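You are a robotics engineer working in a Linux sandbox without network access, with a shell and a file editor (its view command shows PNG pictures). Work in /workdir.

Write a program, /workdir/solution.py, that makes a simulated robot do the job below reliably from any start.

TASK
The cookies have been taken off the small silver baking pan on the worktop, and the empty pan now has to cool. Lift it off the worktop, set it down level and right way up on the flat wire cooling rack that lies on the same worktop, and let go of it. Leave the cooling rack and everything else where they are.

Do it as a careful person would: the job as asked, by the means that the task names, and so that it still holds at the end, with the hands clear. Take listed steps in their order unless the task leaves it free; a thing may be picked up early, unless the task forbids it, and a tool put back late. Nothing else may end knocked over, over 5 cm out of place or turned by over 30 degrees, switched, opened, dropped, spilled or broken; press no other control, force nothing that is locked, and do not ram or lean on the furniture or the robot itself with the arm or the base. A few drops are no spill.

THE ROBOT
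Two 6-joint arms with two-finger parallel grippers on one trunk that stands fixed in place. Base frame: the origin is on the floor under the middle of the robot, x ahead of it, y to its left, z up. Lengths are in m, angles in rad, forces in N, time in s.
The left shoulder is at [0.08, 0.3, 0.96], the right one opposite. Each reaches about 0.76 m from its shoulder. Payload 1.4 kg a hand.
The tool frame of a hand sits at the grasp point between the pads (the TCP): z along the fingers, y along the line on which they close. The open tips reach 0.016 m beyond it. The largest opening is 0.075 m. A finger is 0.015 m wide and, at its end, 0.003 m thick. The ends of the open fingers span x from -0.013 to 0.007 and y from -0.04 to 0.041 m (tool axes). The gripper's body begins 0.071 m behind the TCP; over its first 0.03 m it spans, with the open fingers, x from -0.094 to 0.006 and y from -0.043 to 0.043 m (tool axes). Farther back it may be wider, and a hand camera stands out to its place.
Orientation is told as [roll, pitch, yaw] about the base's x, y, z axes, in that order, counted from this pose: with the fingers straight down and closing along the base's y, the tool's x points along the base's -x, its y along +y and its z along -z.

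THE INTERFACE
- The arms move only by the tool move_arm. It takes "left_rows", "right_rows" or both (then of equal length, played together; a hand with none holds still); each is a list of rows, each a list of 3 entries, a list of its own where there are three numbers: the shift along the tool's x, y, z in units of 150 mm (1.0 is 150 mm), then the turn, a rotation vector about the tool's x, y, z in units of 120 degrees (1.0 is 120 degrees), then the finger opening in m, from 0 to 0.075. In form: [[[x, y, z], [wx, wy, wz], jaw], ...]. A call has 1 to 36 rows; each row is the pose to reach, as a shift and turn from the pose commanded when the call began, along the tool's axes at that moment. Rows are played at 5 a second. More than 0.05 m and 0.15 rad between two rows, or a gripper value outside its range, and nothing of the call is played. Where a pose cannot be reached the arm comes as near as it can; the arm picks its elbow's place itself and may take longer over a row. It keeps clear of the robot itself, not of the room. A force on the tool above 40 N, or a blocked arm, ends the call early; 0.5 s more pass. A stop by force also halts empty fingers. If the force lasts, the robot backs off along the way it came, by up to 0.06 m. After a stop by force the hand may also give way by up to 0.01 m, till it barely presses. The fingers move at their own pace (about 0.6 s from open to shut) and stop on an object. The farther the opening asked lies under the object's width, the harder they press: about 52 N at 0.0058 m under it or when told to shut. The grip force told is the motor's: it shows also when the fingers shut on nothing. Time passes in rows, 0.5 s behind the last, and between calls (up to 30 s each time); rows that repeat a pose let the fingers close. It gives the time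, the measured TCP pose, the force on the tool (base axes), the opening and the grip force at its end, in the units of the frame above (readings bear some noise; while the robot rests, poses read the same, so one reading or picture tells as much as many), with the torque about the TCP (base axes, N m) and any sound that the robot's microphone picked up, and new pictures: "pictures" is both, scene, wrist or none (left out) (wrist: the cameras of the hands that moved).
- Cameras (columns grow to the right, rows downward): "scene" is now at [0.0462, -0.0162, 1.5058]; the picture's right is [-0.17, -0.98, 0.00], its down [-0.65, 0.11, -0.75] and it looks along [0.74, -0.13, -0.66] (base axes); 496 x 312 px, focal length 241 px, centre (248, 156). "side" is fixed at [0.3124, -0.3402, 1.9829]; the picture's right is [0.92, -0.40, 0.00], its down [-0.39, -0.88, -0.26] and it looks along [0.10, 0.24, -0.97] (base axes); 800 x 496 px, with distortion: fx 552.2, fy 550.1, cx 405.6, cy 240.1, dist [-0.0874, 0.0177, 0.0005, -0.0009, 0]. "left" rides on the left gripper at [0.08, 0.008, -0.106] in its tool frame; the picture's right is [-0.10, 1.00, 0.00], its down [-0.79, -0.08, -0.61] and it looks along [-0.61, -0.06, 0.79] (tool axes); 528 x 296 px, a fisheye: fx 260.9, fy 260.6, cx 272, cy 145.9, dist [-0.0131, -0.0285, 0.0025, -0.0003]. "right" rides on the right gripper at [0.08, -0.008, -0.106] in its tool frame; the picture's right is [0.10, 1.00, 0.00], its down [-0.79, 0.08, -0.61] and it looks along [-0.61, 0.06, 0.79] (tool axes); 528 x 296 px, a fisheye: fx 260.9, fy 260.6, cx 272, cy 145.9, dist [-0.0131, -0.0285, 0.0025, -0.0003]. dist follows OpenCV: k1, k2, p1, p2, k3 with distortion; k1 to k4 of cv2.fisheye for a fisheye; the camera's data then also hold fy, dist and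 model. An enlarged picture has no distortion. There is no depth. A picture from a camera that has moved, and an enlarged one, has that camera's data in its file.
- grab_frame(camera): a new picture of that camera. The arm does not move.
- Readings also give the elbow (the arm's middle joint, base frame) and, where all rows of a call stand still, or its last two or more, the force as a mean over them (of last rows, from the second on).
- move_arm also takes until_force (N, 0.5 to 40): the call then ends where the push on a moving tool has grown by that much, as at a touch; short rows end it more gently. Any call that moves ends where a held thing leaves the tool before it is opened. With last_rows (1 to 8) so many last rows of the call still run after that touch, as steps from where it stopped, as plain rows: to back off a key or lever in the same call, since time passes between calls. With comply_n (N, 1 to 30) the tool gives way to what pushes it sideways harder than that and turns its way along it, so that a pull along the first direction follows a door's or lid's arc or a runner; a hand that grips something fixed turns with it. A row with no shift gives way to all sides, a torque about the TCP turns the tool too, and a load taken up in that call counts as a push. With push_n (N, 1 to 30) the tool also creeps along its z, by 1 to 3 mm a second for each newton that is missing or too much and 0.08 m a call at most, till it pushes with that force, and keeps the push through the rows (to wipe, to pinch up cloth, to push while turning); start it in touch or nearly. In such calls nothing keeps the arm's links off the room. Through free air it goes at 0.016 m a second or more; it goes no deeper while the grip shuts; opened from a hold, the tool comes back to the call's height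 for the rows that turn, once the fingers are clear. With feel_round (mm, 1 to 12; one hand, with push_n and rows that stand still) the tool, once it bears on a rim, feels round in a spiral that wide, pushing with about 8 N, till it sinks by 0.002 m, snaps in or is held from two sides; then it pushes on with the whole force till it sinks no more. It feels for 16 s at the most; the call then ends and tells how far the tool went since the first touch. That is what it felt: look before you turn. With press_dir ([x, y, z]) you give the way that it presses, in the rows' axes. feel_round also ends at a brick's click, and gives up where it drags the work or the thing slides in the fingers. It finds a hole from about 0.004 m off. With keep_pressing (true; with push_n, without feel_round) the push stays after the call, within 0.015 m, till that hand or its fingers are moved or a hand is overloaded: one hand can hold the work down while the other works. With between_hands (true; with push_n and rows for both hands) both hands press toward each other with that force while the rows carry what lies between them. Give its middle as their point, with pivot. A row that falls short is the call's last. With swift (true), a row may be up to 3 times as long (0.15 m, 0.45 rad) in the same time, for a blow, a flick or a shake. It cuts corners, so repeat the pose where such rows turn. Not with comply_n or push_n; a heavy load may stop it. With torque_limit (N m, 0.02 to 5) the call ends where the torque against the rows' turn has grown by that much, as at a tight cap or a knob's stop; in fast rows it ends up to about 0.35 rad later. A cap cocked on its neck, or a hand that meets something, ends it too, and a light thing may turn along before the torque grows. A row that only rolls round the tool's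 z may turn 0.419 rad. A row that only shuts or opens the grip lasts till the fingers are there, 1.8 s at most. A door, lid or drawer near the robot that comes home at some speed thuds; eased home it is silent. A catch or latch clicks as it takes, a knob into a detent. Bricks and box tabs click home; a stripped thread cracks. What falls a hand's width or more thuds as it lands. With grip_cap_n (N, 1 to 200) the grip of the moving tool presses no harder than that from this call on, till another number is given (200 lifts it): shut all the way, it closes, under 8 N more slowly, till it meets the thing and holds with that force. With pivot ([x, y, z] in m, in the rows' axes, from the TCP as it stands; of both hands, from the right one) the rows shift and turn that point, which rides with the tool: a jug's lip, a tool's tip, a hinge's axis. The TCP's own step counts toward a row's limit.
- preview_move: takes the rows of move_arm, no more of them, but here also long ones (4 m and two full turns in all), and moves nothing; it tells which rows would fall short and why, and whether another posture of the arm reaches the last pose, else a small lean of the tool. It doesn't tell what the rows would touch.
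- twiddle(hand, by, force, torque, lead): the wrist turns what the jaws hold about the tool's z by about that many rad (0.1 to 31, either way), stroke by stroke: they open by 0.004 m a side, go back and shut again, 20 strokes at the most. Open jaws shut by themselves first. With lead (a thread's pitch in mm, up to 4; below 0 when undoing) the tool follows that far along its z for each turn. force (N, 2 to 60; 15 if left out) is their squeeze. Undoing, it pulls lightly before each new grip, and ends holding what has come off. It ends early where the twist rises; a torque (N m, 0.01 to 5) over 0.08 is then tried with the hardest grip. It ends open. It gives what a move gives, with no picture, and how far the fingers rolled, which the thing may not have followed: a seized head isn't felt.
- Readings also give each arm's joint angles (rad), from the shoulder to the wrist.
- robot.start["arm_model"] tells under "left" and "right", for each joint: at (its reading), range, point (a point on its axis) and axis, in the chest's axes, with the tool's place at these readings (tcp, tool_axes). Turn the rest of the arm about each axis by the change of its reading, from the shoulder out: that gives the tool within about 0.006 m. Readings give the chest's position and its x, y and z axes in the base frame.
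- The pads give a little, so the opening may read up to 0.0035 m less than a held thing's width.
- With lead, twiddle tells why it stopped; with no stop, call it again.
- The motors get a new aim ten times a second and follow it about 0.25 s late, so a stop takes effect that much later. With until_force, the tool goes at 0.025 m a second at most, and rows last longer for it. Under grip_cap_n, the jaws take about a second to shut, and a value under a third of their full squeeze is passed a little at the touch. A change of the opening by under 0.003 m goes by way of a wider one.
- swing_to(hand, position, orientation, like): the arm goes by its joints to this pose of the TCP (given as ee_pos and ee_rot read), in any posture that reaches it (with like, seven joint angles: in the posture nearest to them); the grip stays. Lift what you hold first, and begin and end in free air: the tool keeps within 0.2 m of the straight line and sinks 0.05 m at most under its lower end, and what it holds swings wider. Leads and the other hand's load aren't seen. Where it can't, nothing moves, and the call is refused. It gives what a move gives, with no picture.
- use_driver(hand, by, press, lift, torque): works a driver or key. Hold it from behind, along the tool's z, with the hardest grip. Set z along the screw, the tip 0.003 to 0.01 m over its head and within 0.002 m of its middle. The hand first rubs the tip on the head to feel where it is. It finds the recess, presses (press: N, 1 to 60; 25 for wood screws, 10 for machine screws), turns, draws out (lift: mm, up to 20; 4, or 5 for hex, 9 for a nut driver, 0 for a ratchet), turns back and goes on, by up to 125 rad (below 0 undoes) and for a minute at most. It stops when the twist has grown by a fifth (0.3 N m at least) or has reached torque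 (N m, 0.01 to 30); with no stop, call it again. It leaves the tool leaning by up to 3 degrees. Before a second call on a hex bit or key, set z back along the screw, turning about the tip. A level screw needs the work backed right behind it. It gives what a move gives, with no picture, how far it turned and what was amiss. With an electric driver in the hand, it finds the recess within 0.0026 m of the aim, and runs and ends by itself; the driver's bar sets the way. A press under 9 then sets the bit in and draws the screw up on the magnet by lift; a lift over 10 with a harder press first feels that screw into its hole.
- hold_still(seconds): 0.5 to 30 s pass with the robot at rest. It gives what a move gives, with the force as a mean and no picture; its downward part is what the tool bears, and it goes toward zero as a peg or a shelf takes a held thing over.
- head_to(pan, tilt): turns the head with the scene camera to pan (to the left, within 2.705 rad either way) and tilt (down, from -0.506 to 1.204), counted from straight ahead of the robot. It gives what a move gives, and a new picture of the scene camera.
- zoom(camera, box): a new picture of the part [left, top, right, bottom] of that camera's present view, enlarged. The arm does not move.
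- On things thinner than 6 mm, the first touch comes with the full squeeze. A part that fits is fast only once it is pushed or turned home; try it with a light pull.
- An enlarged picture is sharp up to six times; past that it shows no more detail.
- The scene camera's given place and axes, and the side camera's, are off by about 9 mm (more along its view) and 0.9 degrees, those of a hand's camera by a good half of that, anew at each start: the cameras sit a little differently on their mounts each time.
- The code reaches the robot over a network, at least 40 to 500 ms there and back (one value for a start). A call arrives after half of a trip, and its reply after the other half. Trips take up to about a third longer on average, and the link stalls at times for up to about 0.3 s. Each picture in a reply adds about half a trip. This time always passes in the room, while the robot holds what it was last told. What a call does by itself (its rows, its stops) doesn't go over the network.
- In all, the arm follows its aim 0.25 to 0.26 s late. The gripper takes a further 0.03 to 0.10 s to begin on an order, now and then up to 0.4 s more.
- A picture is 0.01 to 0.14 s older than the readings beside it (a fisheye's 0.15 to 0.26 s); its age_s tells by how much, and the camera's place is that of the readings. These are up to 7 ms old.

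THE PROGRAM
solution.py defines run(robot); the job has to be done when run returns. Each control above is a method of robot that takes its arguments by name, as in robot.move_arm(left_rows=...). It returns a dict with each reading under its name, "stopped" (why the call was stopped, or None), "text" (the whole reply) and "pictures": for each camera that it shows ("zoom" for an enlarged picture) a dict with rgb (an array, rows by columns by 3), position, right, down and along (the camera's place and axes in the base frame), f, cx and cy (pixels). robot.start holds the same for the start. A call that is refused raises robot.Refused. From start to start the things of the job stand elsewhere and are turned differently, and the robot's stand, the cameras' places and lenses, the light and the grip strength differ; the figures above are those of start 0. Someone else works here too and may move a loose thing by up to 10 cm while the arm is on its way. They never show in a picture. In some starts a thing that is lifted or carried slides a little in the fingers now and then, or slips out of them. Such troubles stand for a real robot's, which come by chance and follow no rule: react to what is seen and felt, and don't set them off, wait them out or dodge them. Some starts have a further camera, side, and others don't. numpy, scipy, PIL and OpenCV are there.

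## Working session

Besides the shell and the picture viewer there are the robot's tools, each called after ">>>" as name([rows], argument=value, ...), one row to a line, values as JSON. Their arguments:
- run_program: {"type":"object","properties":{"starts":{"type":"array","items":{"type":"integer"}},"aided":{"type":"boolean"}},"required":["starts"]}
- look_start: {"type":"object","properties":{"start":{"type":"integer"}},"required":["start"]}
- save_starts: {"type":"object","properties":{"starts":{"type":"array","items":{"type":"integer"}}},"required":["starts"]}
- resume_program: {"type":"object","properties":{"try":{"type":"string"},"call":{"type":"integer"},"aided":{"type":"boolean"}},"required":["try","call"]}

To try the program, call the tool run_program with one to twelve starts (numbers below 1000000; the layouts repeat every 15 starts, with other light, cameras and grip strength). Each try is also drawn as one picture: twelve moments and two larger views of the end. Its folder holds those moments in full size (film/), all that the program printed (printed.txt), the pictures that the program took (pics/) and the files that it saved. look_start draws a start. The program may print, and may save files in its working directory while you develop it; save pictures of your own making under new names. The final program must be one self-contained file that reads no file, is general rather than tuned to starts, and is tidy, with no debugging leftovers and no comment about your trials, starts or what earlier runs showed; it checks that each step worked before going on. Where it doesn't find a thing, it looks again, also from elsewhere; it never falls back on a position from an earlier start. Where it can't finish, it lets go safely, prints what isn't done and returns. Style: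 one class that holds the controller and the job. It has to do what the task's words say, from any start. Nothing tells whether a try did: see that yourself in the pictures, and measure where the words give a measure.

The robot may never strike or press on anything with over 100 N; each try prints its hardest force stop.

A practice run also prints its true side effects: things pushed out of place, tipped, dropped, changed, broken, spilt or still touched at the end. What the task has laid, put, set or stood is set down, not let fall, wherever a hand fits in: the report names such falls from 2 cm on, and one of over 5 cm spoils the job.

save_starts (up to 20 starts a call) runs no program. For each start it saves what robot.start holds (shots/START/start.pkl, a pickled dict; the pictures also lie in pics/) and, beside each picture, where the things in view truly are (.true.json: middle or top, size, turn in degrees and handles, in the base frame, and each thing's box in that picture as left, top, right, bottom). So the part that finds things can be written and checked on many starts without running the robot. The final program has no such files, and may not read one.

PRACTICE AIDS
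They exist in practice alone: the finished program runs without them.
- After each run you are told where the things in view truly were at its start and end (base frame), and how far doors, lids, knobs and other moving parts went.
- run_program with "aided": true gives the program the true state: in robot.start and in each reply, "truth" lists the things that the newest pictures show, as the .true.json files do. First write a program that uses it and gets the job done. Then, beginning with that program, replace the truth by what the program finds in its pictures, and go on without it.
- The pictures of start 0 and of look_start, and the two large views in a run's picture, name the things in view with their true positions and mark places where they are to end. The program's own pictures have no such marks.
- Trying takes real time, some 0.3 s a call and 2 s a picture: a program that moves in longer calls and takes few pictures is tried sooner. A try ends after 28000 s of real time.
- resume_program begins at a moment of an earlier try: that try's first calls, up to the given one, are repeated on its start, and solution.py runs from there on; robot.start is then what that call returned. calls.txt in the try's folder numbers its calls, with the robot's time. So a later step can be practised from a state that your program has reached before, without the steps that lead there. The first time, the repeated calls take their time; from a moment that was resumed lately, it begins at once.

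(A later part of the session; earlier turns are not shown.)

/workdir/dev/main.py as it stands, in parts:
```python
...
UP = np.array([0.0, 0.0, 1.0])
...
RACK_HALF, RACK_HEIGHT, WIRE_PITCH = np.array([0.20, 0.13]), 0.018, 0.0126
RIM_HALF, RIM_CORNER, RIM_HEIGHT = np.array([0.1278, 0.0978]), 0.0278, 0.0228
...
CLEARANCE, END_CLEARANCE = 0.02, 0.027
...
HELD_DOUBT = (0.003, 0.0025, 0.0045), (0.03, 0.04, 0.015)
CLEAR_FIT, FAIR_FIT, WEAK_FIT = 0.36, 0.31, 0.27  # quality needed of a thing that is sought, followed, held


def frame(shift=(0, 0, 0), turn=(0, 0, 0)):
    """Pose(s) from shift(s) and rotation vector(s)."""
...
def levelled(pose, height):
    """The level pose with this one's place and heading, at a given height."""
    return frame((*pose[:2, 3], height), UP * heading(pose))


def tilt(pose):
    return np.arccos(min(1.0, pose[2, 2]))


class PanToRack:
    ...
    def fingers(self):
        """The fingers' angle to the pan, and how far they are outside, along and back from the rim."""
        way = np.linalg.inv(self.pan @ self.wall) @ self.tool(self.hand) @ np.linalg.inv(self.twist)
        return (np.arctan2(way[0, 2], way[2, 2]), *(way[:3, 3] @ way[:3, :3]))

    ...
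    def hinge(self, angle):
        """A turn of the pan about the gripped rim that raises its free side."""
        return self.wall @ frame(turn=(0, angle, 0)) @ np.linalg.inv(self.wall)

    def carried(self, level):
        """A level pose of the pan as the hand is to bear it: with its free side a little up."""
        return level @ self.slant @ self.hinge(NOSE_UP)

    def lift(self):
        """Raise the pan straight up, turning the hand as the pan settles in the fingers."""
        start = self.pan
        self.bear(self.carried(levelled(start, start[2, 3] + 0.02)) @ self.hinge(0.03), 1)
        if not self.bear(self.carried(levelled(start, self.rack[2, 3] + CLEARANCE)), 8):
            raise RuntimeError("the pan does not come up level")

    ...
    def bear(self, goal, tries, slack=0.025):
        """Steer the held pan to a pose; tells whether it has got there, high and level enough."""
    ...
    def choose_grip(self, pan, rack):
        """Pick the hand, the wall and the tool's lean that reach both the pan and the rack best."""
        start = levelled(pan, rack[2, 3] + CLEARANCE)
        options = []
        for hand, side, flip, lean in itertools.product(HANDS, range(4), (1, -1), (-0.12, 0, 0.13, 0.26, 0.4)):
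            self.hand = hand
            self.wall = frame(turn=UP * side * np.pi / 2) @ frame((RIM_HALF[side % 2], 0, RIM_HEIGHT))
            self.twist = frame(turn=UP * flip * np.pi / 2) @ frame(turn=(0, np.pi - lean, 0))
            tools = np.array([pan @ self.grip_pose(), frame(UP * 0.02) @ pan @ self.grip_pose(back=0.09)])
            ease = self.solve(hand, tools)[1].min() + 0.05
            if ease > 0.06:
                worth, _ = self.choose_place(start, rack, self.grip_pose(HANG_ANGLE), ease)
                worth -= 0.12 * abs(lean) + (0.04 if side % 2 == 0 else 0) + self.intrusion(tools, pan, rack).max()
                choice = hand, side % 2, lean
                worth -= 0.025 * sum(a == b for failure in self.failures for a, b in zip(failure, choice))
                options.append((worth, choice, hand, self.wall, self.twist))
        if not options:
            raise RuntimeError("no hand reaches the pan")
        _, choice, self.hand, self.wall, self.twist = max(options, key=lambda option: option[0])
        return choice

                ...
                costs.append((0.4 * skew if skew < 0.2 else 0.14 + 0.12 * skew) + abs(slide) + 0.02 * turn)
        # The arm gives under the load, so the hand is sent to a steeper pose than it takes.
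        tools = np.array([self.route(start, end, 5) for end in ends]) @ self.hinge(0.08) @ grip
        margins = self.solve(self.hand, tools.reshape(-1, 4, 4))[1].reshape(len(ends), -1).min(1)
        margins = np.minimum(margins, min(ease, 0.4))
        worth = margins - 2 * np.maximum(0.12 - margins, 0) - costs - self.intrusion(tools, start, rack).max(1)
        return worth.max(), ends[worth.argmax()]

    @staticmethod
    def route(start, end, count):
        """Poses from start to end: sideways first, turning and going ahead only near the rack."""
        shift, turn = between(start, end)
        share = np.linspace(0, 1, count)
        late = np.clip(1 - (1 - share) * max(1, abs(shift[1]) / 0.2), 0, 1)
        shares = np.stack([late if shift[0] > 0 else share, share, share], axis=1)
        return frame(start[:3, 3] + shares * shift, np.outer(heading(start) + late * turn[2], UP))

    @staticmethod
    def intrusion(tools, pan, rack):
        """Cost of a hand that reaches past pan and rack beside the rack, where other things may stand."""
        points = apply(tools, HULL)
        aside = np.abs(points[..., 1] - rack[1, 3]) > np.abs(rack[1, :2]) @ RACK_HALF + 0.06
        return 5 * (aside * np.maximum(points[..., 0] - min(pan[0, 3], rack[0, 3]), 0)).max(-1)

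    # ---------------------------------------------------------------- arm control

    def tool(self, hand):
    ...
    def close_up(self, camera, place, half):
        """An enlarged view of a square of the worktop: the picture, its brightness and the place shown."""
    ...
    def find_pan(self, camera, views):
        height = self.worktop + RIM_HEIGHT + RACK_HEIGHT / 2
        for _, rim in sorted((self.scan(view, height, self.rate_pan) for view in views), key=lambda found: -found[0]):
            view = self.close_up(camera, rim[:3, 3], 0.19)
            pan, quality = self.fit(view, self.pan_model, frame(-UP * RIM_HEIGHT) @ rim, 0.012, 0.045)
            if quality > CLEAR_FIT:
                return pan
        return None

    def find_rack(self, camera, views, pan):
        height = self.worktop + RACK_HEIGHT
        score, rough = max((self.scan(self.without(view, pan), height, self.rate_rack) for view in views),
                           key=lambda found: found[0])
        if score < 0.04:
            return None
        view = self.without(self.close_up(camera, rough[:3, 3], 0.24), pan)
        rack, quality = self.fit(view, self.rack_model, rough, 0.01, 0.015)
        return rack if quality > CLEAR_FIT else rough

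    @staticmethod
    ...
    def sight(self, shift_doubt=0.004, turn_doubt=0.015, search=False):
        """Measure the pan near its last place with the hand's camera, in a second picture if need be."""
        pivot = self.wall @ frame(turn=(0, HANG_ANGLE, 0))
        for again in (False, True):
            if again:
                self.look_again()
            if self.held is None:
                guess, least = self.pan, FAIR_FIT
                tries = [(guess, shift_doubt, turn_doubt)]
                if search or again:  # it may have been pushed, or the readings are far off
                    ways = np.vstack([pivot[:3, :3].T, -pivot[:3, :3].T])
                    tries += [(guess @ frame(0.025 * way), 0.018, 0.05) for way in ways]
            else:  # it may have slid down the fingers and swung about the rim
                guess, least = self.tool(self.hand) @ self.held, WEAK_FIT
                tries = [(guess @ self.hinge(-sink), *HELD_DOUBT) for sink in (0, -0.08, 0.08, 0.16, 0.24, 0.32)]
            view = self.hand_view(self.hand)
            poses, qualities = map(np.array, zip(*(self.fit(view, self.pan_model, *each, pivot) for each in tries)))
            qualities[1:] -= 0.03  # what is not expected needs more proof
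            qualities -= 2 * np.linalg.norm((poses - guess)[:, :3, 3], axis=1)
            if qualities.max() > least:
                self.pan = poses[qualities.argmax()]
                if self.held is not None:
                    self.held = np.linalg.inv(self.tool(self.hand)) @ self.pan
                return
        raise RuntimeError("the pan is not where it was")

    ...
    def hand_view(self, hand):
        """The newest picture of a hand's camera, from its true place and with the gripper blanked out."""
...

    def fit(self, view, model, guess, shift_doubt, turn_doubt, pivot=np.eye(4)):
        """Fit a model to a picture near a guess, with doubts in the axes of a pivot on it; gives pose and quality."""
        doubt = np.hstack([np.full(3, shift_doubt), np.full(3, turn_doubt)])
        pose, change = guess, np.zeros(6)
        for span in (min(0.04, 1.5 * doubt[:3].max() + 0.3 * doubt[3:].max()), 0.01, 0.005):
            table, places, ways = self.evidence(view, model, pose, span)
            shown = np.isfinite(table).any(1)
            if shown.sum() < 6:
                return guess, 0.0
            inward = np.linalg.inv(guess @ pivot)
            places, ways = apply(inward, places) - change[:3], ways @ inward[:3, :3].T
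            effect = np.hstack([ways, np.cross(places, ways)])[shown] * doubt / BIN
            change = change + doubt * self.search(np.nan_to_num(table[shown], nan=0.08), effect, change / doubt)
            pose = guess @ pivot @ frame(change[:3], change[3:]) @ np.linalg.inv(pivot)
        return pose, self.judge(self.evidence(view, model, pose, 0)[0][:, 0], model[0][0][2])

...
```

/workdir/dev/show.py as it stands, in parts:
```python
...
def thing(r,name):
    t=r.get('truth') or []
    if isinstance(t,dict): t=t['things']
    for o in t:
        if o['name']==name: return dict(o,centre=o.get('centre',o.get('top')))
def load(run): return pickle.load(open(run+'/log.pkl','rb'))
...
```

```bash
cd /workdir; cat dev/wrap.py; echo ------; cat dev/blind.py; echo ------; cat dev/abort.py; echo ------; cat dev/t12.py; echo -----; cat dev/brief.py; echo ----
```

```text
# ===== practice wrapper =====
import pickle, time, traceback, sys
LOG = []
class Rec:
    def __init__(s, robot): s.r = robot; s.start = robot.start; s.Refused = robot.Refused
    def __getattr__(s, name):
        f = getattr(s.r, name)
        def g(**kw):
            stack = [fr.name for fr in traceback.extract_stack() if hasattr(PanToRack, fr.name)]
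            try: out = f(**kw)
            except s.Refused as e:
                LOG.append(dict(kind='refused', name=name, kw=kw, stack=stack, err=str(e))); raise
            LOG.append(dict(kind='call', name=name, kw=kw, stack=stack, r={**LOG[-1]['r'], **out} if name == 'grab_frame' else out)); return out
        return g
def spy(name):
    f = getattr(PanToRack, name); static = isinstance(PanToRack.__dict__[name], staticmethod)
    def g(self, *a, **k):
        t = time.process_time(); out = None
        try:
            out = f(*a, **k) if static else f(self, *a, **k); return out
        finally:
            e = dict(kind=name, cpu=time.process_time() - t, out=out, hand=self.hand, wall=self.wall, twist=self.twist, pan=self.pan, held=self.held, slant=self.slant, rack=self.rack,
                     args=[a[0][0], len(a[1]), *a[2:]] if name == 'fit' else list(a) if name in ('fit', 'judge', 'bear', 'moved_rack', 'transfer', 'carry', 'room_on_rack') else None)
            if name in ('sight', 'pinch'): e['fingers'] = self.fingers()
            LOG.append(e)
    g.__name__ = 'spy'; setattr(PanToRack, name, g)
for n in ('fit', 'judge', 'sight', 'survey', 'choose_grip', 'bear', 'moved_rack', 'scan', 'carry', 'room_on_rack', 'pinch', 'seen_lying'): spy(n)
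def run(robot):
    LOG.clear(); LOG.append(dict(kind='start', r=robot.start))
    try:
        job = PanToRack(Rec(robot)); LOG[0]['mount'] = job.mount; job.run()
    except Exception: traceback.print_exc(file=sys.stdout)
    finally: pickle.dump(LOG, open('log.pkl', 'wb'))
------

# practice: the first survey finds nothing with the head
_vp = PanToRack.viewpoints
def _viewpoints(self):
    first = not getattr(self, '_done', False); self._done = True
    for i, (camera, places) in enumerate(_vp(self)):
        if camera == 'scene': self.cameras[camera] = self.now['pictures'][camera]
        if i >= 4 or not first: yield camera, places
PanToRack.viewpoints = _viewpoints
------

# forced early set-down once, at a pseudo-random overlap with the rack, to practise the recovery
_ch = PanToRack.check_hold
def _check(self):
    _ch(self)
    if not getattr(self, '_done', False):
        want = np.random.default_rng(int(abs(self.robot.start['right_ee_pos'][1]) * 1e5)).uniform(0.03, 0.4)
        fl = apply(np.linalg.inv(self.rack) @ self.pan, self.floor[0].reshape(-1, 3))
        share = (np.abs(fl[:, :2]) < RACK_HALF).all(1).mean()
        if share > want:
            self._done = True; raise RuntimeError('forced abort at overlap %.2f' % share)
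PanToRack.check_hold = _check
------
# head fits with tilt hypotheses, on all logged close-ups
from show import *; import glob; from multiprocessing import Pool
cv2.setNumThreads(1)
D=[]
for run in sorted(glob.glob('runs/01[4-8]_*')+glob.glob('runs/02[1-9]_*')):
    L=load(run); z=None
    for i,e in enumerate(L):
        if e['kind']=='call' and e['name']=='zoom': z=e
        if e['kind']=='fit' and e['args'][1]==2 and e['args'][3]==.012 and z['kw']['camera']=='scene':
            D.append((run[5:],i,e['args'][0],e['args'][2],thing(z['r'],'small baking pan')))
def one(d):
    run,i,pic,g,t=d; view=(pic,J.brightness(pic)); o=[]
    for turn in((0,0,0),(.17,0,0),(-.17,0,0),(0,.13,0),(0,-.13,0)):
        P,q=J.fit(view,J.pan_model,g@frame(turn=turn),.012 if not any(turn) else .016,.045 if not any(turn) else .06)
        o.append((q,np.degrees(tilt(P)),np.linalg.norm(P[:2,3]-t['centre'][:2])*1e3 if t else -1))
    return run,i,t and t['tilt'],np.array(o)
with Pool() as p: R=p.map(one,D)
for run,i,tt,o in R:
    b=o[1:][o[1:,0].argmax()]
    if tt or b[0]>o[0,0]+.0 or o[0,0]<.45: print(run,i,'true tilt',tt,'plain q %.2f t %.0f d %.0f'%tuple(o[0]),'| best other q %.2f t %.0f d %.0f'%tuple(b))
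print(len(R))
-----
from show import *; import glob
def brief(run):
    L=load(run); js=[]; last=None; q=None; Q=[]; feet=[]; fing=[]; n=0
    def flush():
        if Q:
            a=np.array(Q); s='   wrist q min %.2f %.2f %.2f'%tuple(a[:,:3].min(0))
            if fing: f=np.array(fing); s+=' | held a %.0f..%.0f bk %.0f..%.0f al %.0f gf %.0f looks %d'%(f[:,0].min(),f[:,0].max(),f[:,3].min(),f[:,3].max(),np.abs(f[:,2]).max(),gf,len(f))
            if feet: s+=' | carry foot %d..%d tilt<=%d; last foot %d'%(min(f[0] for f in feet),max(f[0] for f in feet),max(f[1] for f in feet),lastfoot)
            print(s)
        Q.clear(); feet.clear(); fing.clear()
    print(run)
    for i,e in enumerate(L):
        k=e['kind']
        if k=='call' and e['name'] in('move_arm','grab_frame'):
            last=e
            if e['r']['stopped']: print('  ',i,'STOPPED',e['stack'][2:],e['r']['stopped'])
        elif k=='refused': print('  ',i,'REFUSED',e['stack'],e['err'])
        elif k=='judge':
            js.append((e['out'],qual(*e['args']))); q0=q; q=js[-1][1]
        elif k=='sight':
            q=max(js,key=lambda x:x[0])[1] if js else q; js.clear(); Q.append(q); t=thing(last['r'],'small baking pan')
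            if e['held'] is not None:
                fing.append(np.array(e['fingers'])*[57.3,1e3,1e3,1e3]); gf=last['r'][e['hand']+'_grip_force']
                if len(fing)>1 and fing[-1][0]-fing[-2][0]>4 and 'lift' not in last['stack']: print('  ',i,'SLIDE a %.0f -> %.0f'%(fing[-2][0],fing[-1][0]),'foot',t and t['foot_top_z'][0])
                if t: lastfoot=round((t['foot_top_z'][0]-0.91)*1e3)
                if t and 'carry' in last['stack']: feet.append((lastfoot,t['tilt']))
        elif k=='survey' and e['out']:
            js.clear(); flush(); p,r=e['out']; rel=np.linalg.inv(r)@p
            print('  ',i,'survey pan',(p[:3,3]*1e3).round(),'rel',(rel[:2,3]*1e3).round(),'%.0f tilt %.1f'%(np.degrees(heading(rel)),np.degrees(tilt(p))),'q %.2f %.2f | %.2f %.2f'%(*q0[:2],*q[:2]),end=' ')
        elif k=='room_on_rack': print('room %.0f'%(e['out']*1e3))
        elif k=='choose_grip': print('   grip',e['hand'],'long' if abs(e['wall'][1,3])>.05 else 'short','lean %.0f'%np.degrees(np.arccos(-e['twist'][2,2])))
        elif k=='moved_rack':
            sc=np.array([x['out'][0] for x in L[i-2:i]])*100
            if e['out'] is not None or sc[0]-sc[1]>0.4: print('  ',i,'moved_rack',sc,(L[i-2]['out'][1][:2,3]-e['args'][1][:2,3])*1e3,'MOVED' if e['out'] is not None else '')
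    flush()
for a in sys.argv[1:]:
    for run in sorted(glob.glob('runs/%s*'%a)): brief(run)
----
```

```bash
cd /workdir; cat dev/show.py | head -60; python3 - <<'E'
import json,glob
for s in range(15):
    fs=sorted(glob.glob(f'shots/{s}/pics/*scene*.true.json'))
    d=json.load(open(fs[0]))
    if s==0: print(json.dumps(d)[:1500])
    things=d if isinstance(d,list) else d.get('things',d)
    print(s,[(t['name'],[round(v,3) for v in t.get('centre',t.get('middle',[0,0,0]))],t.get('turn') or t.get('yaw')) for t in things])
E
```

```text
import sys,pickle,numpy as np
sys.path.insert(0,'dev')
from main import *
np.set_printoptions(precision=1,suppress=True,linewidth=220)
def thing(r,name):
    t=r.get('truth') or []
    if isinstance(t,dict): t=t['things']
    for o in t:
        if o['name']==name: return dict(o,centre=o.get('centre',o.get('top')))
def load(run): return pickle.load(open(run+'/log.pkl','rb'))
J=PanToRack.__new__(PanToRack); J.rim=J.outline(RIM_HALF,RIM_CORNER,RIM_HEIGHT); J.floor=J.outline(FLOOR_HALF,FLOOR_CORNER,FLOOR_HEIGHT); J.border=J.outline(RACK_HALF-0.002,0.018,-0.002); J.pan_model=[(J.rim,WIRE),(J.floor,CREASE)]; J.rack_model=[(J.border,LAST_WIRE)]; J.random=np.random.default_rng(0)
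def qual(s,sides):
    rim,fl=s[:len(sides)],s[len(sides):]; sh=np.isfinite(rim)
    each=[rim[sh&(sides==k)].mean() for k in range(4) if (sh&(sides==k)).sum()>=3]
    return rim[sh].mean(),(min(each) if each else 0),(np.nanmean(fl) if np.isfinite(fl).any() else 0),sh.sum()
def show(run,only=None):
    L=load(run); last=None; q=None; js=[]
    for i,e in enumerate(L):
        k=e['kind']
        if k=='call':
            r=e['r']
            if e['name']=='grab_frame': last=e
            if e['name']=='move_arm':
                last=e; h='left' if 'left_rows' in e['kw'] else 'right'
                if r['stopped']: print(i,'STOPPED',e['stack'][1:],r['stopped'])
                if ('let_go' in e['stack']) and (only is None or 'let_go' in only): print(i,e['stack'][2],np.array(r[h+'_ee_pos'])*1e3,'F',r[h+'_force'],'gap',r[h+'_finger_gap'])
        elif k=='refused': print(i,'REFUSED',e['stack'],e['err'])
        elif k=='judge': js.append((e['out'],qual(*e['args']))); q0=q; q=js[-1][1]
        elif k=='sight':
            q=max(js,key=lambda x:x[0])[1] if js else q; js.clear()
            if only is not None and not set(only)&set(last['stack']): continue
            r=last['r']; h=e['hand']; t=thing(r,'small baking pan'); f=e['fingers']; P=e['pan']
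            if e.get('slant') is not None and e['held'] is not None and 'pinch' not in last['stack']: P=P@np.linalg.inv(e['slant'])
            c=apply(P,np.array([[0,0,0.0125]]))[0]; W=P@e['wall']; low=apply(P,J.floor[0][:,0])[:,2].min()-0.0015
            s='%3d %-8s a%3.0f out%5.1f al%5.1f bk%5.1f q %.2f %.2f %.2f n%2d nose%5.1f roll%5.1f low%4.0f gap%4.1f gf%3.0f Fz%3.0f'%(i,[x for x in last['stack'] if x not in('run','transfer')][0][:8],np.degrees(f[0]),*(np.array(f[1:])*1e3),*q,-np.degrees(W[2,0]),np.degrees(W[2,1]),(low-0.91)*1e3,r[h+'_finger_gap']*1e3,r[h+'_grip_force'],r[h+'_force'][2])
            if t: s+=' | err %s yaw%3.0f tilt %s foot%4.0f'%(((c-t['centre'])*1e3).round(),(np.degrees(heading(P))-t['yaw']+90)%180-90,t['tilt'],(t['foot_top_z'][0]-0.91)*1e3)
            print(s)
        elif k=='survey' and e['out']:
            js.clear(); p,r=e['out']; print(i,'survey pan',p[:3,3]*1e3,'%.0f tilt %.1f'%(np.degrees(heading(p)),np.degrees(tilt(p))),'q %.2f %.2f %.2f %d'%q0,'rack',r[:2,3]*1e3,'q %.2f %.2f'%q[:2],'%.0f'%np.degrees(heading(r)),'cpu %.1f'%e['cpu'],'scans',np.array([x['out'][0] for x in L[max(0,i-16):i] if x['kind']=='scan'])*100)
        elif k=='room_on_rack': print('   room %.0f'%(e['out']*1e3))
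        elif k=='choose_grip':
            print(i,'grip',e['hand'],e['wall'][:2,3]*1e3,'lean %.0f'%np.degrees(np.arccos(-e['twist'][2,2])),'cpu %.1f'%e['cpu'])
        elif k=='moved_rack':
            print(i,'moved_rack',np.array([x['out'][0] for x in L[i-2:i]])*100,(L[i-2]['out'][1][:2,3]-e['args'][1][:2,3])*1e3,'%.0f'%((np.degrees(heading(L[i-2]['out'][1])-heading(e['args'][1]))+90)%180-90),'MOVED' if e['out'] is not None else '')
        elif k=='carry' and e['out'] is not None:
            rel=np.linalg.inv(e['rack'])@e['out']; print(i,'carried to',rel[:2,3]*1e3,'%.0f'%np.degrees(heading(rel)))
if __name__=='__main__': show(sys.argv[1],sys.argv[2:] or None)
{"time_s": 0.0, "things": [{"name": "small baking pan", "centre": [0.521, -0.295, 0.922], "size": [0.26, 0.2, 0.025], "yaw": 71.0, "tilt": 0, "foot_top_z": [0.91, 0.935], "box": [265, 156, 356, 211]}, {"name": "cooling rack", "top": [0.59, 0.09, 0.928], "size": [0.38, 0.24], "yaw": 0.0}, {"name": "cooling rack", "centre": [0.59, 0.09, 0.919], "size": [0.4, 0.26, 0.018], "yaw": 0.0, "tilt": 0, "foot_top_z": [0.91, 0.928], "box": [130, 140, 232, 248]}, {"name": "dish cloth", "centre": [0.602, 0.558, 0.911], "corners": [[0.741, 0.715, 0.911], [0.433, 0.717, 0.911], [0.444, 0.412, 0.912], [0.752, 0.411, 0.911]], "top_z": 0.914, "own_corners": [[0.433, 0.717, 0.911], [0.444, 0.412, 0.912], [0.752, 0.411, 0.911], [0.741, 0.715, 0.911]], "lies_open": 1.0, "box": [0, 163, 92, 221]}, {"name": "top supply cupboard drawer", "centre": [0.663, 0.428, 0.787], "handles": [[0.418, 0.428, 0.805]], "moves": "slides", "axis": [-1.0, 0.0, 0.0], "now": 0.0, "shut_open": [0.0, 0.475], "box": [0, 242, 178, 285]}, {"name": "mini oven timer dial", "centre": [0.653, -0.622, 1.004], "handles": [[0.654, -0.622, 1.004]], "moves": "turns",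 "axis": [1.0, 0.0, 0.0], "pivot": [0.663, -0.622, 1.004], "now": -0.0, "shut_open": [0.0, 270.0], "box": [381, 121, 392, 132]}, {"name": "right supply cupboard cupboard door", "centre": [0.465, -0.475, 0.515], "handles": [[0.418, -0.318, 0.756]], "moves": "turns", "axis": [0.0, 0.0, 1.0], "pivot": [0.456, -0.678, 0.514], "now": 0.0, "shut_open": [0.0, 94.0], "box": [283
0 [('small baking pan', [0.521, -0.295, 0.922], 71.0), ('cooling rack', [0, 0, 0], 0.0), ('cooling rack', [0.59, 0.09, 0.919], 0.0), ('dish cloth', [0.602, 0.558, 0.911], None), ('top supply cupboard drawer', [0.663, 0.428, 0.787], None), ('mini oven timer dial', [0.653, -0.622, 1.004], None), ('right supply cupboard cupboard door', [0.465, -0.475, 0.515], None), ('mini oven temperature dial', [0.653, -0.622, 1.102], None)]
1 [('small baking pan', [0.528, -0.103, 0.922], -85.0), ('cooling rack', [0, 0, 0], 0.0), ('cooling rack', [0.619, 0.18, 0.919], 0.0), ('dish cloth', [0.602, 0.508, 0.911], None), ('top supply cupboard drawer', [0.663, 0.378, 0.787], None), ('mini oven door', [0.667, -0.451, 1.053], None), ('second supply cupboard drawer', [0.663, 0.378, 0.641], None), ('left supply cupboard cupboard door', [0.465, -0.118, 0.515], None)]
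2 [('small baking pan', [0.655, -0.119, 0.922], -166.0), ('cooling rack', [0, 0, 0], 1.0), ('cooling rack', [0.599, 0.165, 0.919], 1.0), ('dish cloth', [0.602, 0.508, 0.911], None), ('top supply cupboard drawer', [0.663, 0.378, 0.787], None), ('mini oven door', [0.667, -0.451, 1.053], None), ('second supply cupboard drawer', [0.663, 0.378, 0.641], None), ('left supply cupboard cupboard door', [0.465, -0.118, 0.515], None)]
3 [('small baking pan', [0.543, -0.168, 0.922], 64.0), ('cooling rack', [0, 0, 0], 0.0), ('cooling rack', [0.59, 0.143, 0.919], 0.0), ('mini oven door', [0.667, -0.351, 1.053], None), ('top supply cupboard drawer', [0.663, 0.478, 0.787], None), ('right supply cupboard cupboard door', [0.465, -0.425, 0.515], None), ('dish cloth', [0.602, 0.608, 0.911], None)]
4 [('small baking pan', [0.519, -0.227, 0.922], 81.0), ('cooling rack', [0, 0, 0], -108.0), ('cooling rack', [0.554, 0.163, 0.919], -108.0), ('top supply cupboard drawer', [0.663, 0.428, 0.787], None), ('dish cloth', [0.602, 0.558, 0.911], None), ('mini oven door', [0.667, -0.401, 1.053], None), ('right supply cupboard cupboard door', [0.465, -0.475, 0.515], None)]
5 [('small baking pan', [0.53, -0.298, 0.922], 89.0), ('cooling rack', [0, 0, 0], -90.0), ('cooling rack', [0.591, 0.107, 0.919], -90.0), ('dish cloth', [0.602, 0.508, 0.911], None), ('top supply cupboard drawer', [0.663, 0.378, 0.787], None), ('mini oven door', [0.667, -0.451, 1.053], None), ('second supply cupboard drawer', [0.663, 0.378, 0.641], None), ('left supply cupboard cupboard door', [0.465, -0.118, 0.515], None)]
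6 [('small baking pan', [0.532, -0.114, 0.922], 163.0), ('cooling rack', [0, 0, 0], -2.0), ('dish cloth', [0.602, 0.558, 0.911], None), ('mini oven door', [0.667, -0.401, 1.053], None), ('cooling rack', [0.56, 0.214, 0.919], -2.0), ('right supply cupboard cupboard door', [0.465, -0.475, 0.515], None)]
7 [('small baking pan', [0.534, -0.229, 0.922], -91.0), ('cooling rack', [0, 0, 0], -2.0), ('dish cloth', [0.602, 0.458, 0.911], None), ('cooling rack', [0.575, 0.061, 0.919], -2.0), ('top supply cupboard drawer', [0.663, 0.328, 0.787], None), ('left supply cupboard cupboard door', [0.465, -0.168, 0.515], None), ('second supply cupboard drawer', [0.663, 0.328, 0.641], None), ('mini oven door', [0.667, -0.501, 1.053], None)]
8 [('small baking pan', [0.565, -0.095, 0.922], 82.0), ('cooling rack', [0, 0, 0], 0.0), ('cooling rack', [0.59, 0.238, 0.919], 0.0), ('mini oven door', [0.667, -0.351, 1.053], None), ('top supply cupboard drawer', [0.663, 0.478, 0.787], None), ('right supply cupboard cupboard door', [0.465, -0.425, 0.515], None), ('dish cloth', [0.602, 0.608, 0.911], None)]
9 [('small baking pan', [0.53, -0.221, 0.922], -92.0), ('cooling rack', [0, 0, 0], 90.0), ('cooling rack', [0.555, 0.184, 0.919], 90.0), ('dish cloth', [0.602, 0.558, 0.911], None), ('top supply cupboard drawer', [0.663, 0.428, 0.787], None), ('mini oven door', [0.667, -0.401, 1.053], None), ('right supply cupboard cupboard door', [0.465, -0.475, 0.515], None), ('second supply cupboard drawer', [0.663, 0.428, 0.641], None)]
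10 [('small baking pan', [0.532, -0.213, 0.922], -93.0), ('cooling rack', [0, 0, 0], 0.0), ('cooling rack', [0.59, 0.102, 0.919], 0.0), ('dish cloth', [0.602, 0.508, 0.911], None), ('top supply cupboard drawer', [0.663, 0.378, 0.787], None), ('mini oven door', [0.667, -0.451, 1.053], None), ('left supply cupboard cupboard door', [0.465, -0.118, 0.515], None), ('second supply cupboard drawer', [0.663, 0.378, 0.641], None)]
11 [('small baking pan', [0.504, -0.248, 0.922], -90.0), ('cooling rack', [0, 0, 0], 71.0), ('cooling rack', [0.552, 0.147, 0.919], 71.0), ('mini oven door', [0.667, -0.351, 1.053], None), ('top supply cupboard drawer', [0.663, 0.478, 0.787], None), ('right supply cupboard cupboard door', [0.465, -0.425, 0.515], None), ('dish cloth', [0.602, 0.608, 0.911], None)]
12 [('small baking pan', [0.654, -0.121, 0.922], 18.0), ('cooling rack', [0, 0, 0], 0.0), ('cooling rack', [0.59, 0.196, 0.919], 0.0), ('top supply cupboard drawer', [0.663, 0.428, 0.787], None), ('dish cloth', [0.602, 0.558, 0.911], None), ('mini oven door', [0.667, -0.401, 1.053], None), ('right supply cupboard cupboard door', [0.465, -0.475, 0.515], None), ('second supply cupboard drawer', [0.663, 0.428, 0.641], None)]
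13 [('small baking pan', [0.549, -0.145, 0.922], 80.0), ('cooling rack', [0, 0, 0], 0.0), ('cooling rack', [0.59, 0.163, 0.919], 0.0), ('top supply cupboard drawer', [0.663, 0.428, 0.787], None), ('dish cloth', [0.602, 0.558, 0.911], None), ('mini oven door', [0.667, -0.401, 1.053], None), ('right supply cupboard cupboard door', [0.465, -0.475, 0.515], None), ('second supply cupboard drawer', [0.663, 0.428, 0.641], None)]
14 [('small baking pan', [0.534, -0.127, 0.922], 149.0), ('cooling rack', [0, 0, 0], 0.0), ('cooling rack', [0.59, 0.187, 0.919], 0.0), ('mini oven door', [0.667, -0.351, 1.053], None), ('top supply cupboard drawer', [0.663, 0.478, 0.787], None), ('right supply cupboard cupboard door', [0.465, -0.425, 0.515], None), ('dish cloth', [0.602, 0.608, 0.911], None)]
```

```bash
cd /workdir; cp dev/main.py dev/main_v021.py; python3 - <<'E'
s=open('dev/main.py').read()
def rep(a,b):
    global s
    assert s.count(a)==1,(s.count(a),a)
    s=s.replace(a,b)
rep('''        """Raise the pan straight up, turning the hand as the pan settles in the fingers."""
        start = self.pan
        self.bear(self.carried(levelled(start, start[2, 3] + 0.02)) @ self.hinge(0.03), 1)
        if not self.bear(self.carried(levelled(start, self.rack[2, 3] + CLEARANCE)), 8):
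''','''        """Raise the pan, turning the hand as the pan settles in the fingers."""
        goal = self.raised(self.pan, self.rack)
        self.bear(self.carried(levelled(goal, self.pan[2, 3] + 0.02)) @ self.hinge(0.03), 1)
        if not self.bear(self.carried(goal), 8):
''')
rep('''        start = levelled(pan, rack[2, 3] + CLEARANCE)
        options = []
''','''        start = self.raised(pan, rack)
        options = []
''')
rep('''    @staticmethod
    def route(start, end, count):
''','''    @staticmethod
    def raised(pan, rack):
        """The pan level at carrying height and, beside the rack, drawn in a little from what may stand behind it."""
        front = rack[0, 3] - np.abs(rack[0, :2]) @ RACK_HALF  # the worktop reaches at least about this far
        beside = abs(pan[1, 3] - rack[1, 3]) > 0.2
        draw = beside * np.clip(pan[0, 3] - front - 0.05, 0, 0.035)
        return frame((-draw, 0, 0)) @ levelled(pan, rack[2, 3] + CLEARANCE)

    @staticmethod
    def route(start, end, count):
''')
rep('''            view = self.close_up(camera, rim[:3, 3], 0.19)
            pan, quality = self.fit(view, self.pan_model, frame(-UP * RIM_HEIGHT) @ rim, 0.012, 0.045)
            if quality > CLEAR_FIT:
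                return pan
        return None
''','''            flat = frame(-UP * RIM_HEIGHT) @ rim
            tries = [(flat, 0.012, 0.045)] + [(flat @ frame(turn=turn), 0.016, 0.06) for turn in ASLANT]
            poses, qualities = self.fit_pan(self.close_up(camera, rim[:3, 3], 0.19), tries, 0.05)
            if qualities.max() > CLEAR_FIT:
                return poses[qualities.argmax()]
        return None
''')
rep('''        return rack if quality > CLEAR_FIT else rough
''','''        return rack if quality > RACK_FIT else rough
''')
rep('''            view = self.hand_view(self.hand)
            poses, qualities = map(np.array, zip(*(self.fit(view, self.pan_model, *each, pivot) for each in tries)))
            qualities[1:] -= 0.03  # what is not expected needs more proof
''','''            poses, qualities = self.fit_pan(self.hand_view(self.hand), tries, 0.03, pivot)
''')
rep('''    def fit(self, view, model, guess''','''    def fit_pan(self, view, tries, proof, pivot=np.eye(4)):
        """Poses and qualities from several guesses; all but the first, the expected one, need more proof."""
        poses, qualities = map(np.array, zip(*(self.fit(view, self.pan_model, *each, pivot) for each in tries)))
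        qualities[1:] -= proof
        return poses, qualities

    def fit(self, view, model, guess''')
rep('''CLEAR_FIT, FAIR_FIT, WEAK_FIT = 0.36, 0.31, 0.27  # quality needed of a thing that is sought, followed, held
''','''ASLANT = (0.17, 0, 0), (-0.17, 0, 0), (0, 0.13, 0), (0, -0.13, 0)  # turns of a pan that rests on an edge
CLEAR_FIT, FAIR_FIT, WEAK_FIT = 0.42, 0.31, 0.27  # quality needed of a pan that is sought, followed, held
RACK_FIT = 0.36
''')
open('dev/main.py','w').write(s)
E
python3 dev/brief.py 021 | head -60; cat dev/plan_test.py
```

```text
runs/021_start1000
   21 survey pan [ 506. -212.  915.] rel [ -44. -308.] 86 tilt 3.3 q 0.64 0.59 | 0.33 0.03 room -310
   grip right long lean 0
   wrist q min 0.40 0.34 0.03
   84 survey pan [ 553. -286.  899.] rel [ -45. -386.] 88 tilt 1.4 q 0.61 0.47 | 0.55 0.42 room -387
   grip right long lean 7
   227 SLIDE a 38 -> 57 foot 0.907
   241 SLIDE a 57 -> 70 foot 0.907
   wrist q min 0.56 0.47 0.29 | held a 38..70 bk -4..-1 al 1 gf 57 looks 9 | carry foot -3..-3 tilt<=12; last foot -3
   320 survey pan [ 558. -280.  910.] rel [ -38. -380.] 93 tilt 4.5 q 0.41 0.30 | 0.54 0.44 room -inf
   grip right long lean 0
   wrist q min 0.48 0.20 0.03 | held a 48..50 bk 7..10 al 5 gf 57 looks 2
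runs/021_start1003
   36 survey pan [ 522. -144.  905.] rel [-112. -293.] 80 tilt 3.1 q 0.34 0.11 | 0.56 0.51 room -301
   grip left long lean 15
   187 moved_rack [14.4 12.7] [-45.  13.] MOVED
   wrist q min 0.30 0.18 0.05 | held a 40..41 bk -0..7 al 1 gf 54 looks 19 | carry foot 26..39 tilt<=4; last foot 18
   429 survey pan [688.  96. 913.] rel [ 93. -66.] 133 tilt 0.3 q 0.58 0.47 | 0.55 0.49 room -85
   grip left short lean 0
   wrist q min 0.45 0.21 0.27 | held a 37..40 bk -9..-6 al 2 gf 54 looks 12 | carry foot 36..40 tilt<=2; last foot 18
   706 survey pan [606. 151. 910.] rel [  9. -11.] 169 tilt 0.5 q 0.58 0.52 | 0.53 0.46 room 4
   grip left short lean 0
   wrist q min 0.50 0.27 0.29 | held a 37..43 bk -11..-8 al 4 gf 54 looks 9 | carry foot 37..42 tilt<=2; last foot 17
   938 survey pan [614. 160. 911.] rel [17. -2.] 177 tilt 0.8 q 0.55 0.47 | 0.53 0.47 room 25
runs/021_start1005
   33 survey pan [ 509. -284.  908.] rel [ -33. -388.] 71 tilt 3.7 q 0.27 0.10 | 0.58 0.49 room -inf
   grip right long lean 0
   168 moved_rack [14.9 13.6] [37. -3.] MOVED
   wrist q min 0.35 0.19 0.24 | held a 39..42 bk -4..12 al 2 gf 52 looks 20 | carry foot 17..39 tilt<=5; last foot 17
   455 survey pan [512. 176. 929.] rel [-61.  79.] 133 tilt 0.6 q 0.55 0.38 | 0.56 0.49 room -98
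   grip left short lean 7
   wrist q min 0.46 0.27 0.23 | held a 38..39 bk -13..-9 al 1 gf 52 looks 11 | carry foot 38..44 tilt<=3; last foot 17
   714 survey pan [587.  84. 930.] rel [ 14. -13.] 171 tilt 0.7 q 0.55 0.47 | 0.52 0.47 room 4
   grip left short lean 0
   wrist q min 0.51 0.37 0.22 | held a 37..43 bk -15..-7 al 2 gf 52 looks 10 | carry foot 38..50 tilt<=2; last foot 18
   959 survey pan [583.  95. 929.] rel [10. -2.] -1 tilt 1.4 q 0.54 0.49 | 0.54 0.46 room 27
runs/021_start1010
   33 survey pan [ 564. -279.  917.] rel [-395.   11.] -2 tilt 3.9 q 0.41 0.25 | 0.60 0.50 room -inf
   grip right long lean 7
   332 moved_rack [2.4 1.9] [ 25. -21.] 
   wrist q min 0.48 0.30 0.26 | held a 36..41 bk -8..-3 al 1 gf 50 looks 17 | carry foot 19..33 tilt<=5; last foot 18
   392 survey pan [553.  92. 938.] rel [-9. 28.] 4 tilt 0.8 q 0.59 0.51 | 0.57 0.53 room -2
   grip left long lean 0
   wrist q min 0.56 0.27 0.26 | held a 37..44 bk -9..-1 al 2 gf 50 looks 8 | carry foot 40..42 tilt<=1; last foot 17
   602 survey pan [586.  92. 939.] rel [-8. -6.] 1 tilt 0.9 q 0.59 0.47 | 0.57 0.50 room 25
from show import *; import json,time,types
for s in range(15):
    d=pickle.load(open(f'shots/{s}/start.pkl','rb'))
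    T=json.load(open(f'shots/{s}/pics/000_scene.true.json'))['things']
    pan=[o for o in T if 'pan' in o['name']][0]; rack=[o for o in T if 'rack' in o['name'] and 'centre' in o][0]
    t=time.time(); j=PanToRack(types.SimpleNamespace(start=d)); t1=time.time()
    P=frame((*pan['centre'][:2],0.91),UP*np.radians(pan['yaw'])); R=frame((*rack['centre'][:2],0.928),UP*np.radians(rack['yaw']))
    for stage in range(4):
        j.choose_grip(P,R); st=frame((*P[:2,3],0.946),UP*heading(P)); w,end=j.choose_place(st,R,j.grip_pose(HANG_ANGLE))
        rel=np.linalg.inv(R)@end
        print(s,j.hand,'long' if abs(j.wall[1,3])>0.05 else 'short','normal %.0f'%np.degrees(heading(P@j.wall)),'lean %.0f'%np.degrees(np.arccos(-j.twist[2,2])),'turn %.0f'%np.degrees(between(st,end)[1][2]),'rel %.0f %.0f'%(np.degrees(heading(rel)),rel[0,3]*1e3),'worth %.2f'%w,'pick m %.2f'%j.solve(j.hand,(P@j.grip_pose())[None])[1][0],'t %.1f %.1f'%(t1-t,time.time()-t1))
        if abs(rel[0,0])>0.98: break
        P=frame(-UP*END_CLEARANCE)@end
```

```bash
cd /workdir; cat > dev/t13.py <<'E'
from show import *; import glob
for run in sorted(glob.glob('runs/%s*'%sys.argv[1])):
    L=load(run); z=None
    for i,e in enumerate(L):
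        if e['kind']=='call' and e['name']=='zoom': z=e
        if e['kind']=='fit' and e['args'][3] in(.012,.01) and z is not None and len(e['args'])<=6 and (len(e['args'])<6 or np.allclose(e['args'][5],np.eye(4))):
            t=thing(z['r'],'small baking pan' if e['args'][1]==2 else 'cooling rack'); P,q=e['out']
            print(run[5:],i,z['kw']['camera'],'pan' if e['args'][1]==2 else 'rack','q %.2f'%q,'tilt %.0f'%np.degrees(tilt(P)),'d',t and ((P[:2,3]-t['centre'][:2])*1e3).round())
E
python3 dev/t13.py 021 | grep -v "scene"; python3 dev/plan_test.py
```

```text
021_start1000 14 left pan q 0.64 tilt 3 d [-25.  -2.]
021_start1000 19 left rack q 0.19 tilt 0 d [-35. -11.]
021_start1000 497 left pan q 0.27 tilt 5 d [233. 667.]
021_start1000 500 left pan q 0.24 tilt 4 d [237. 668.]
021_start1000 509 right pan q 0.31 tilt 3 d [190. 165.]
021_start1000 512 right pan q 0.23 tilt 4 d [183. 149.]
021_start1003 14 left pan q 0.35 tilt 2 d [ 72. -34.]
021_start1003 17 left pan q 0.12 tilt 2 d [298. 644.]
021_start1003 22 left rack q 0.33 tilt 1 d [42. -9.]
021_start1003 31 right pan q 0.27 tilt 5 d [190.  84.]
021_start1003 34 right pan q 0.56 tilt 3 d [-18.   9.]
021_start1005 14 left pan q 0.34 tilt 4 d [265. 396.]
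021_start1005 17 left pan q 0.33 tilt 4 d [272. 394.]
021_start1005 22 left rack q 0.26 tilt 1 d [-49.  19.]
021_start1005 31 right pan q 0.58 tilt 4 d [-4. 15.]
021_start1010 14 left pan q 0.29 tilt 1 d [-47.  67.]
021_start1010 17 left pan q 0.28 tilt 4 d [284. 739.]
021_start1010 22 left rack q 0.41 tilt 1 d [-6.  2.]
021_start1010 31 right pan q 0.60 tilt 4 d [26. 15.]
0 right long normal 161 lean 0 turn 63 rel 134 0 worth 0.14 pick m 0.93 t 0.3 1.0
0 right long normal -136 lean 23 turn 38 rel 172 -30 worth 0.30 pick m 0.61 t 0.3 2.2
1 left short normal 95 lean 15 turn 77 rel -8 0 worth 0.31 pick m 0.89 t 0.3 1.2
2 right short normal -166 lean 23 turn -13 rel 180 0 worth 0.40 pick m 0.50 t 0.2 1.0
3 left long normal 154 lean 0 turn 2 rel 66 0 worth 0.12 pick m 0.71 t 0.3 1.3
3 left long normal 156 lean 23 turn -58 rel 8 -30 worth 0.29 pick m 0.61 t 0.3 2.5
4 right long normal 171 lean 23 turn -5 rel -176 30 worth 0.33 pick m 0.72 t 0.3 1.0
5 right long normal 179 lean 7 turn 1 rel 180 0 worth 0.40 pick m 0.58 t 0.2 1.0
6 left short normal 163 lean 0 turn 15 rel 180 0 worth 0.39 pick m 0.90 t 0.3 1.1
7 right long normal 179 lean 0 turn 43 rel -46 0 worth 0.15 pick m 0.83 t 0.2 1.1
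7 right long normal -138 lean 15 turn 46 rel -0 -30 worth 0.34 pick m 0.64 t 0.2 2.3
8 left long normal 172 lean 0 turn 52 rel 134 0 worth 0.15 pick m 0.62 t 0.2 1.1
8 left short normal 134 lean 7 turn 46 rel 180 0 worth 0.37 pick m 0.86 t 0.2 2.1
9 right long normal 178 lean 23 turn 2 rel 180 0 worth 0.40 pick m 0.70 t 0.3 1.0
10 right long normal 177 lean 0 turn 47 rel -46 0 worth 0.15 pick m 0.92 t 0.2 1.1
10 right long normal -136 lean 23 turn 38 rel -8 -30 worth 0.30 pick m 0.59 t 0.2 2.3
11 right long normal 180 lean 23 turn -15 rel -176 -30 worth 0.34 pick m 0.58 t 0.3 1.1
12 right short normal -162 lean 23 turn -14 rel 4 0 worth 0.37 pick m 0.40 t 0.3 1.0
13 right long normal 170 lean 7 turn 54 rel 134 0 worth 0.15 pick m 0.85 t 0.2 1.1
13 left short normal 134 lean 0 turn 38 rel 172 0 worth 0.33 pick m 0.82 t 0.2 2.3
14 left short normal 149 lean 0 turn 31 rel 180 0 worth 0.39 pick m 0.81 t 0.2 1.3
```

```bash
cd /workdir; cat dev/main.py dev/wrap.py dev/blind.py > solution.py; python3 -c "import ast;ast.parse(open('solution.py').read())"
```

```text
(no output)
```

>>> run_program(starts=[1000], aided=true)

```text
start 1000: the program ran to its end; ended at 166 s after 113 calls; force stops 0; side effects: none; picture: runs/022_start1000/film.png
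truly, at the start (base frame, m): small baking pan middle [0.532, -0.213, 0.922], turned -93.0 degrees; cooling rack top [0.59, 0.102, 0.928], turned 0.0 degrees; cooling rack middle [0.59, 0.102, 0.919], turned 0.0 degrees; dish cloth middle [0.602, 0.508, 0.911], its own corners [[0.433, 0.667, 0.911], [0.444, 0.362, 0.912], [0.752, 0.361, 0.911], [0.741, 0.665, 0.911]], 100% lying open; top supply cupboard drawer middle [0.663, 0.378, 0.787], slid to 0.0 (shut 0.0, open 0.475); mini oven door middle [0.667, -0.451, 1.053], turned to -0.0 degrees (shut 0.0, open 88.0); left supply cupboard cupboard door middle [0.465, -0.118, 0.515], turned to 0.0 degrees (shut 0.0, open 94.0); second supply cupboard drawer middle [0.663, 0.378, 0.641], slid to 0.0 (shut 0.0, open 0.475)
truly, at the end (base frame, m): small baking pan middle [0.568, 0.099, 0.94], turned -8.0 degrees; cooling rack top [0.59, 0.102, 0.928], turned 0.0 degrees; dish cloth middle [0.602, 0.508, 0.911], its own corners [[0.433, 0.667, 0.911], [0.444, 0.362, 0.912], [0.752, 0.361, 0.911], [0.741, 0.665, 0.911]], 100% lying open; mini oven door middle [0.667, -0.451, 1.053], turned to -0.0 degrees (shut 0.0, open 88.0)
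truly, parts that move: top supply cupboard drawer slides from 0 (shut) to 475 (open) mm: 0 at the start, 0 to 0 on the way, 0 at the end; mini oven door turns from 0 (shut) to 88 (open) degrees: -0 at the start, -0 to -0 on the way, -0 at the end; left supply cupboard cupboard door turns from 0 (shut) to 94 (open) degrees: 0 at the start, 0 to 0 on the way, 0 at the end; second supply cupboard drawer slides from 0 (shut) to 475 (open) mm: 0 at the start, 0 to 0 on the way, 0 at the end
Done: the pan lies level on the cooling rack and the hands are clear.
```

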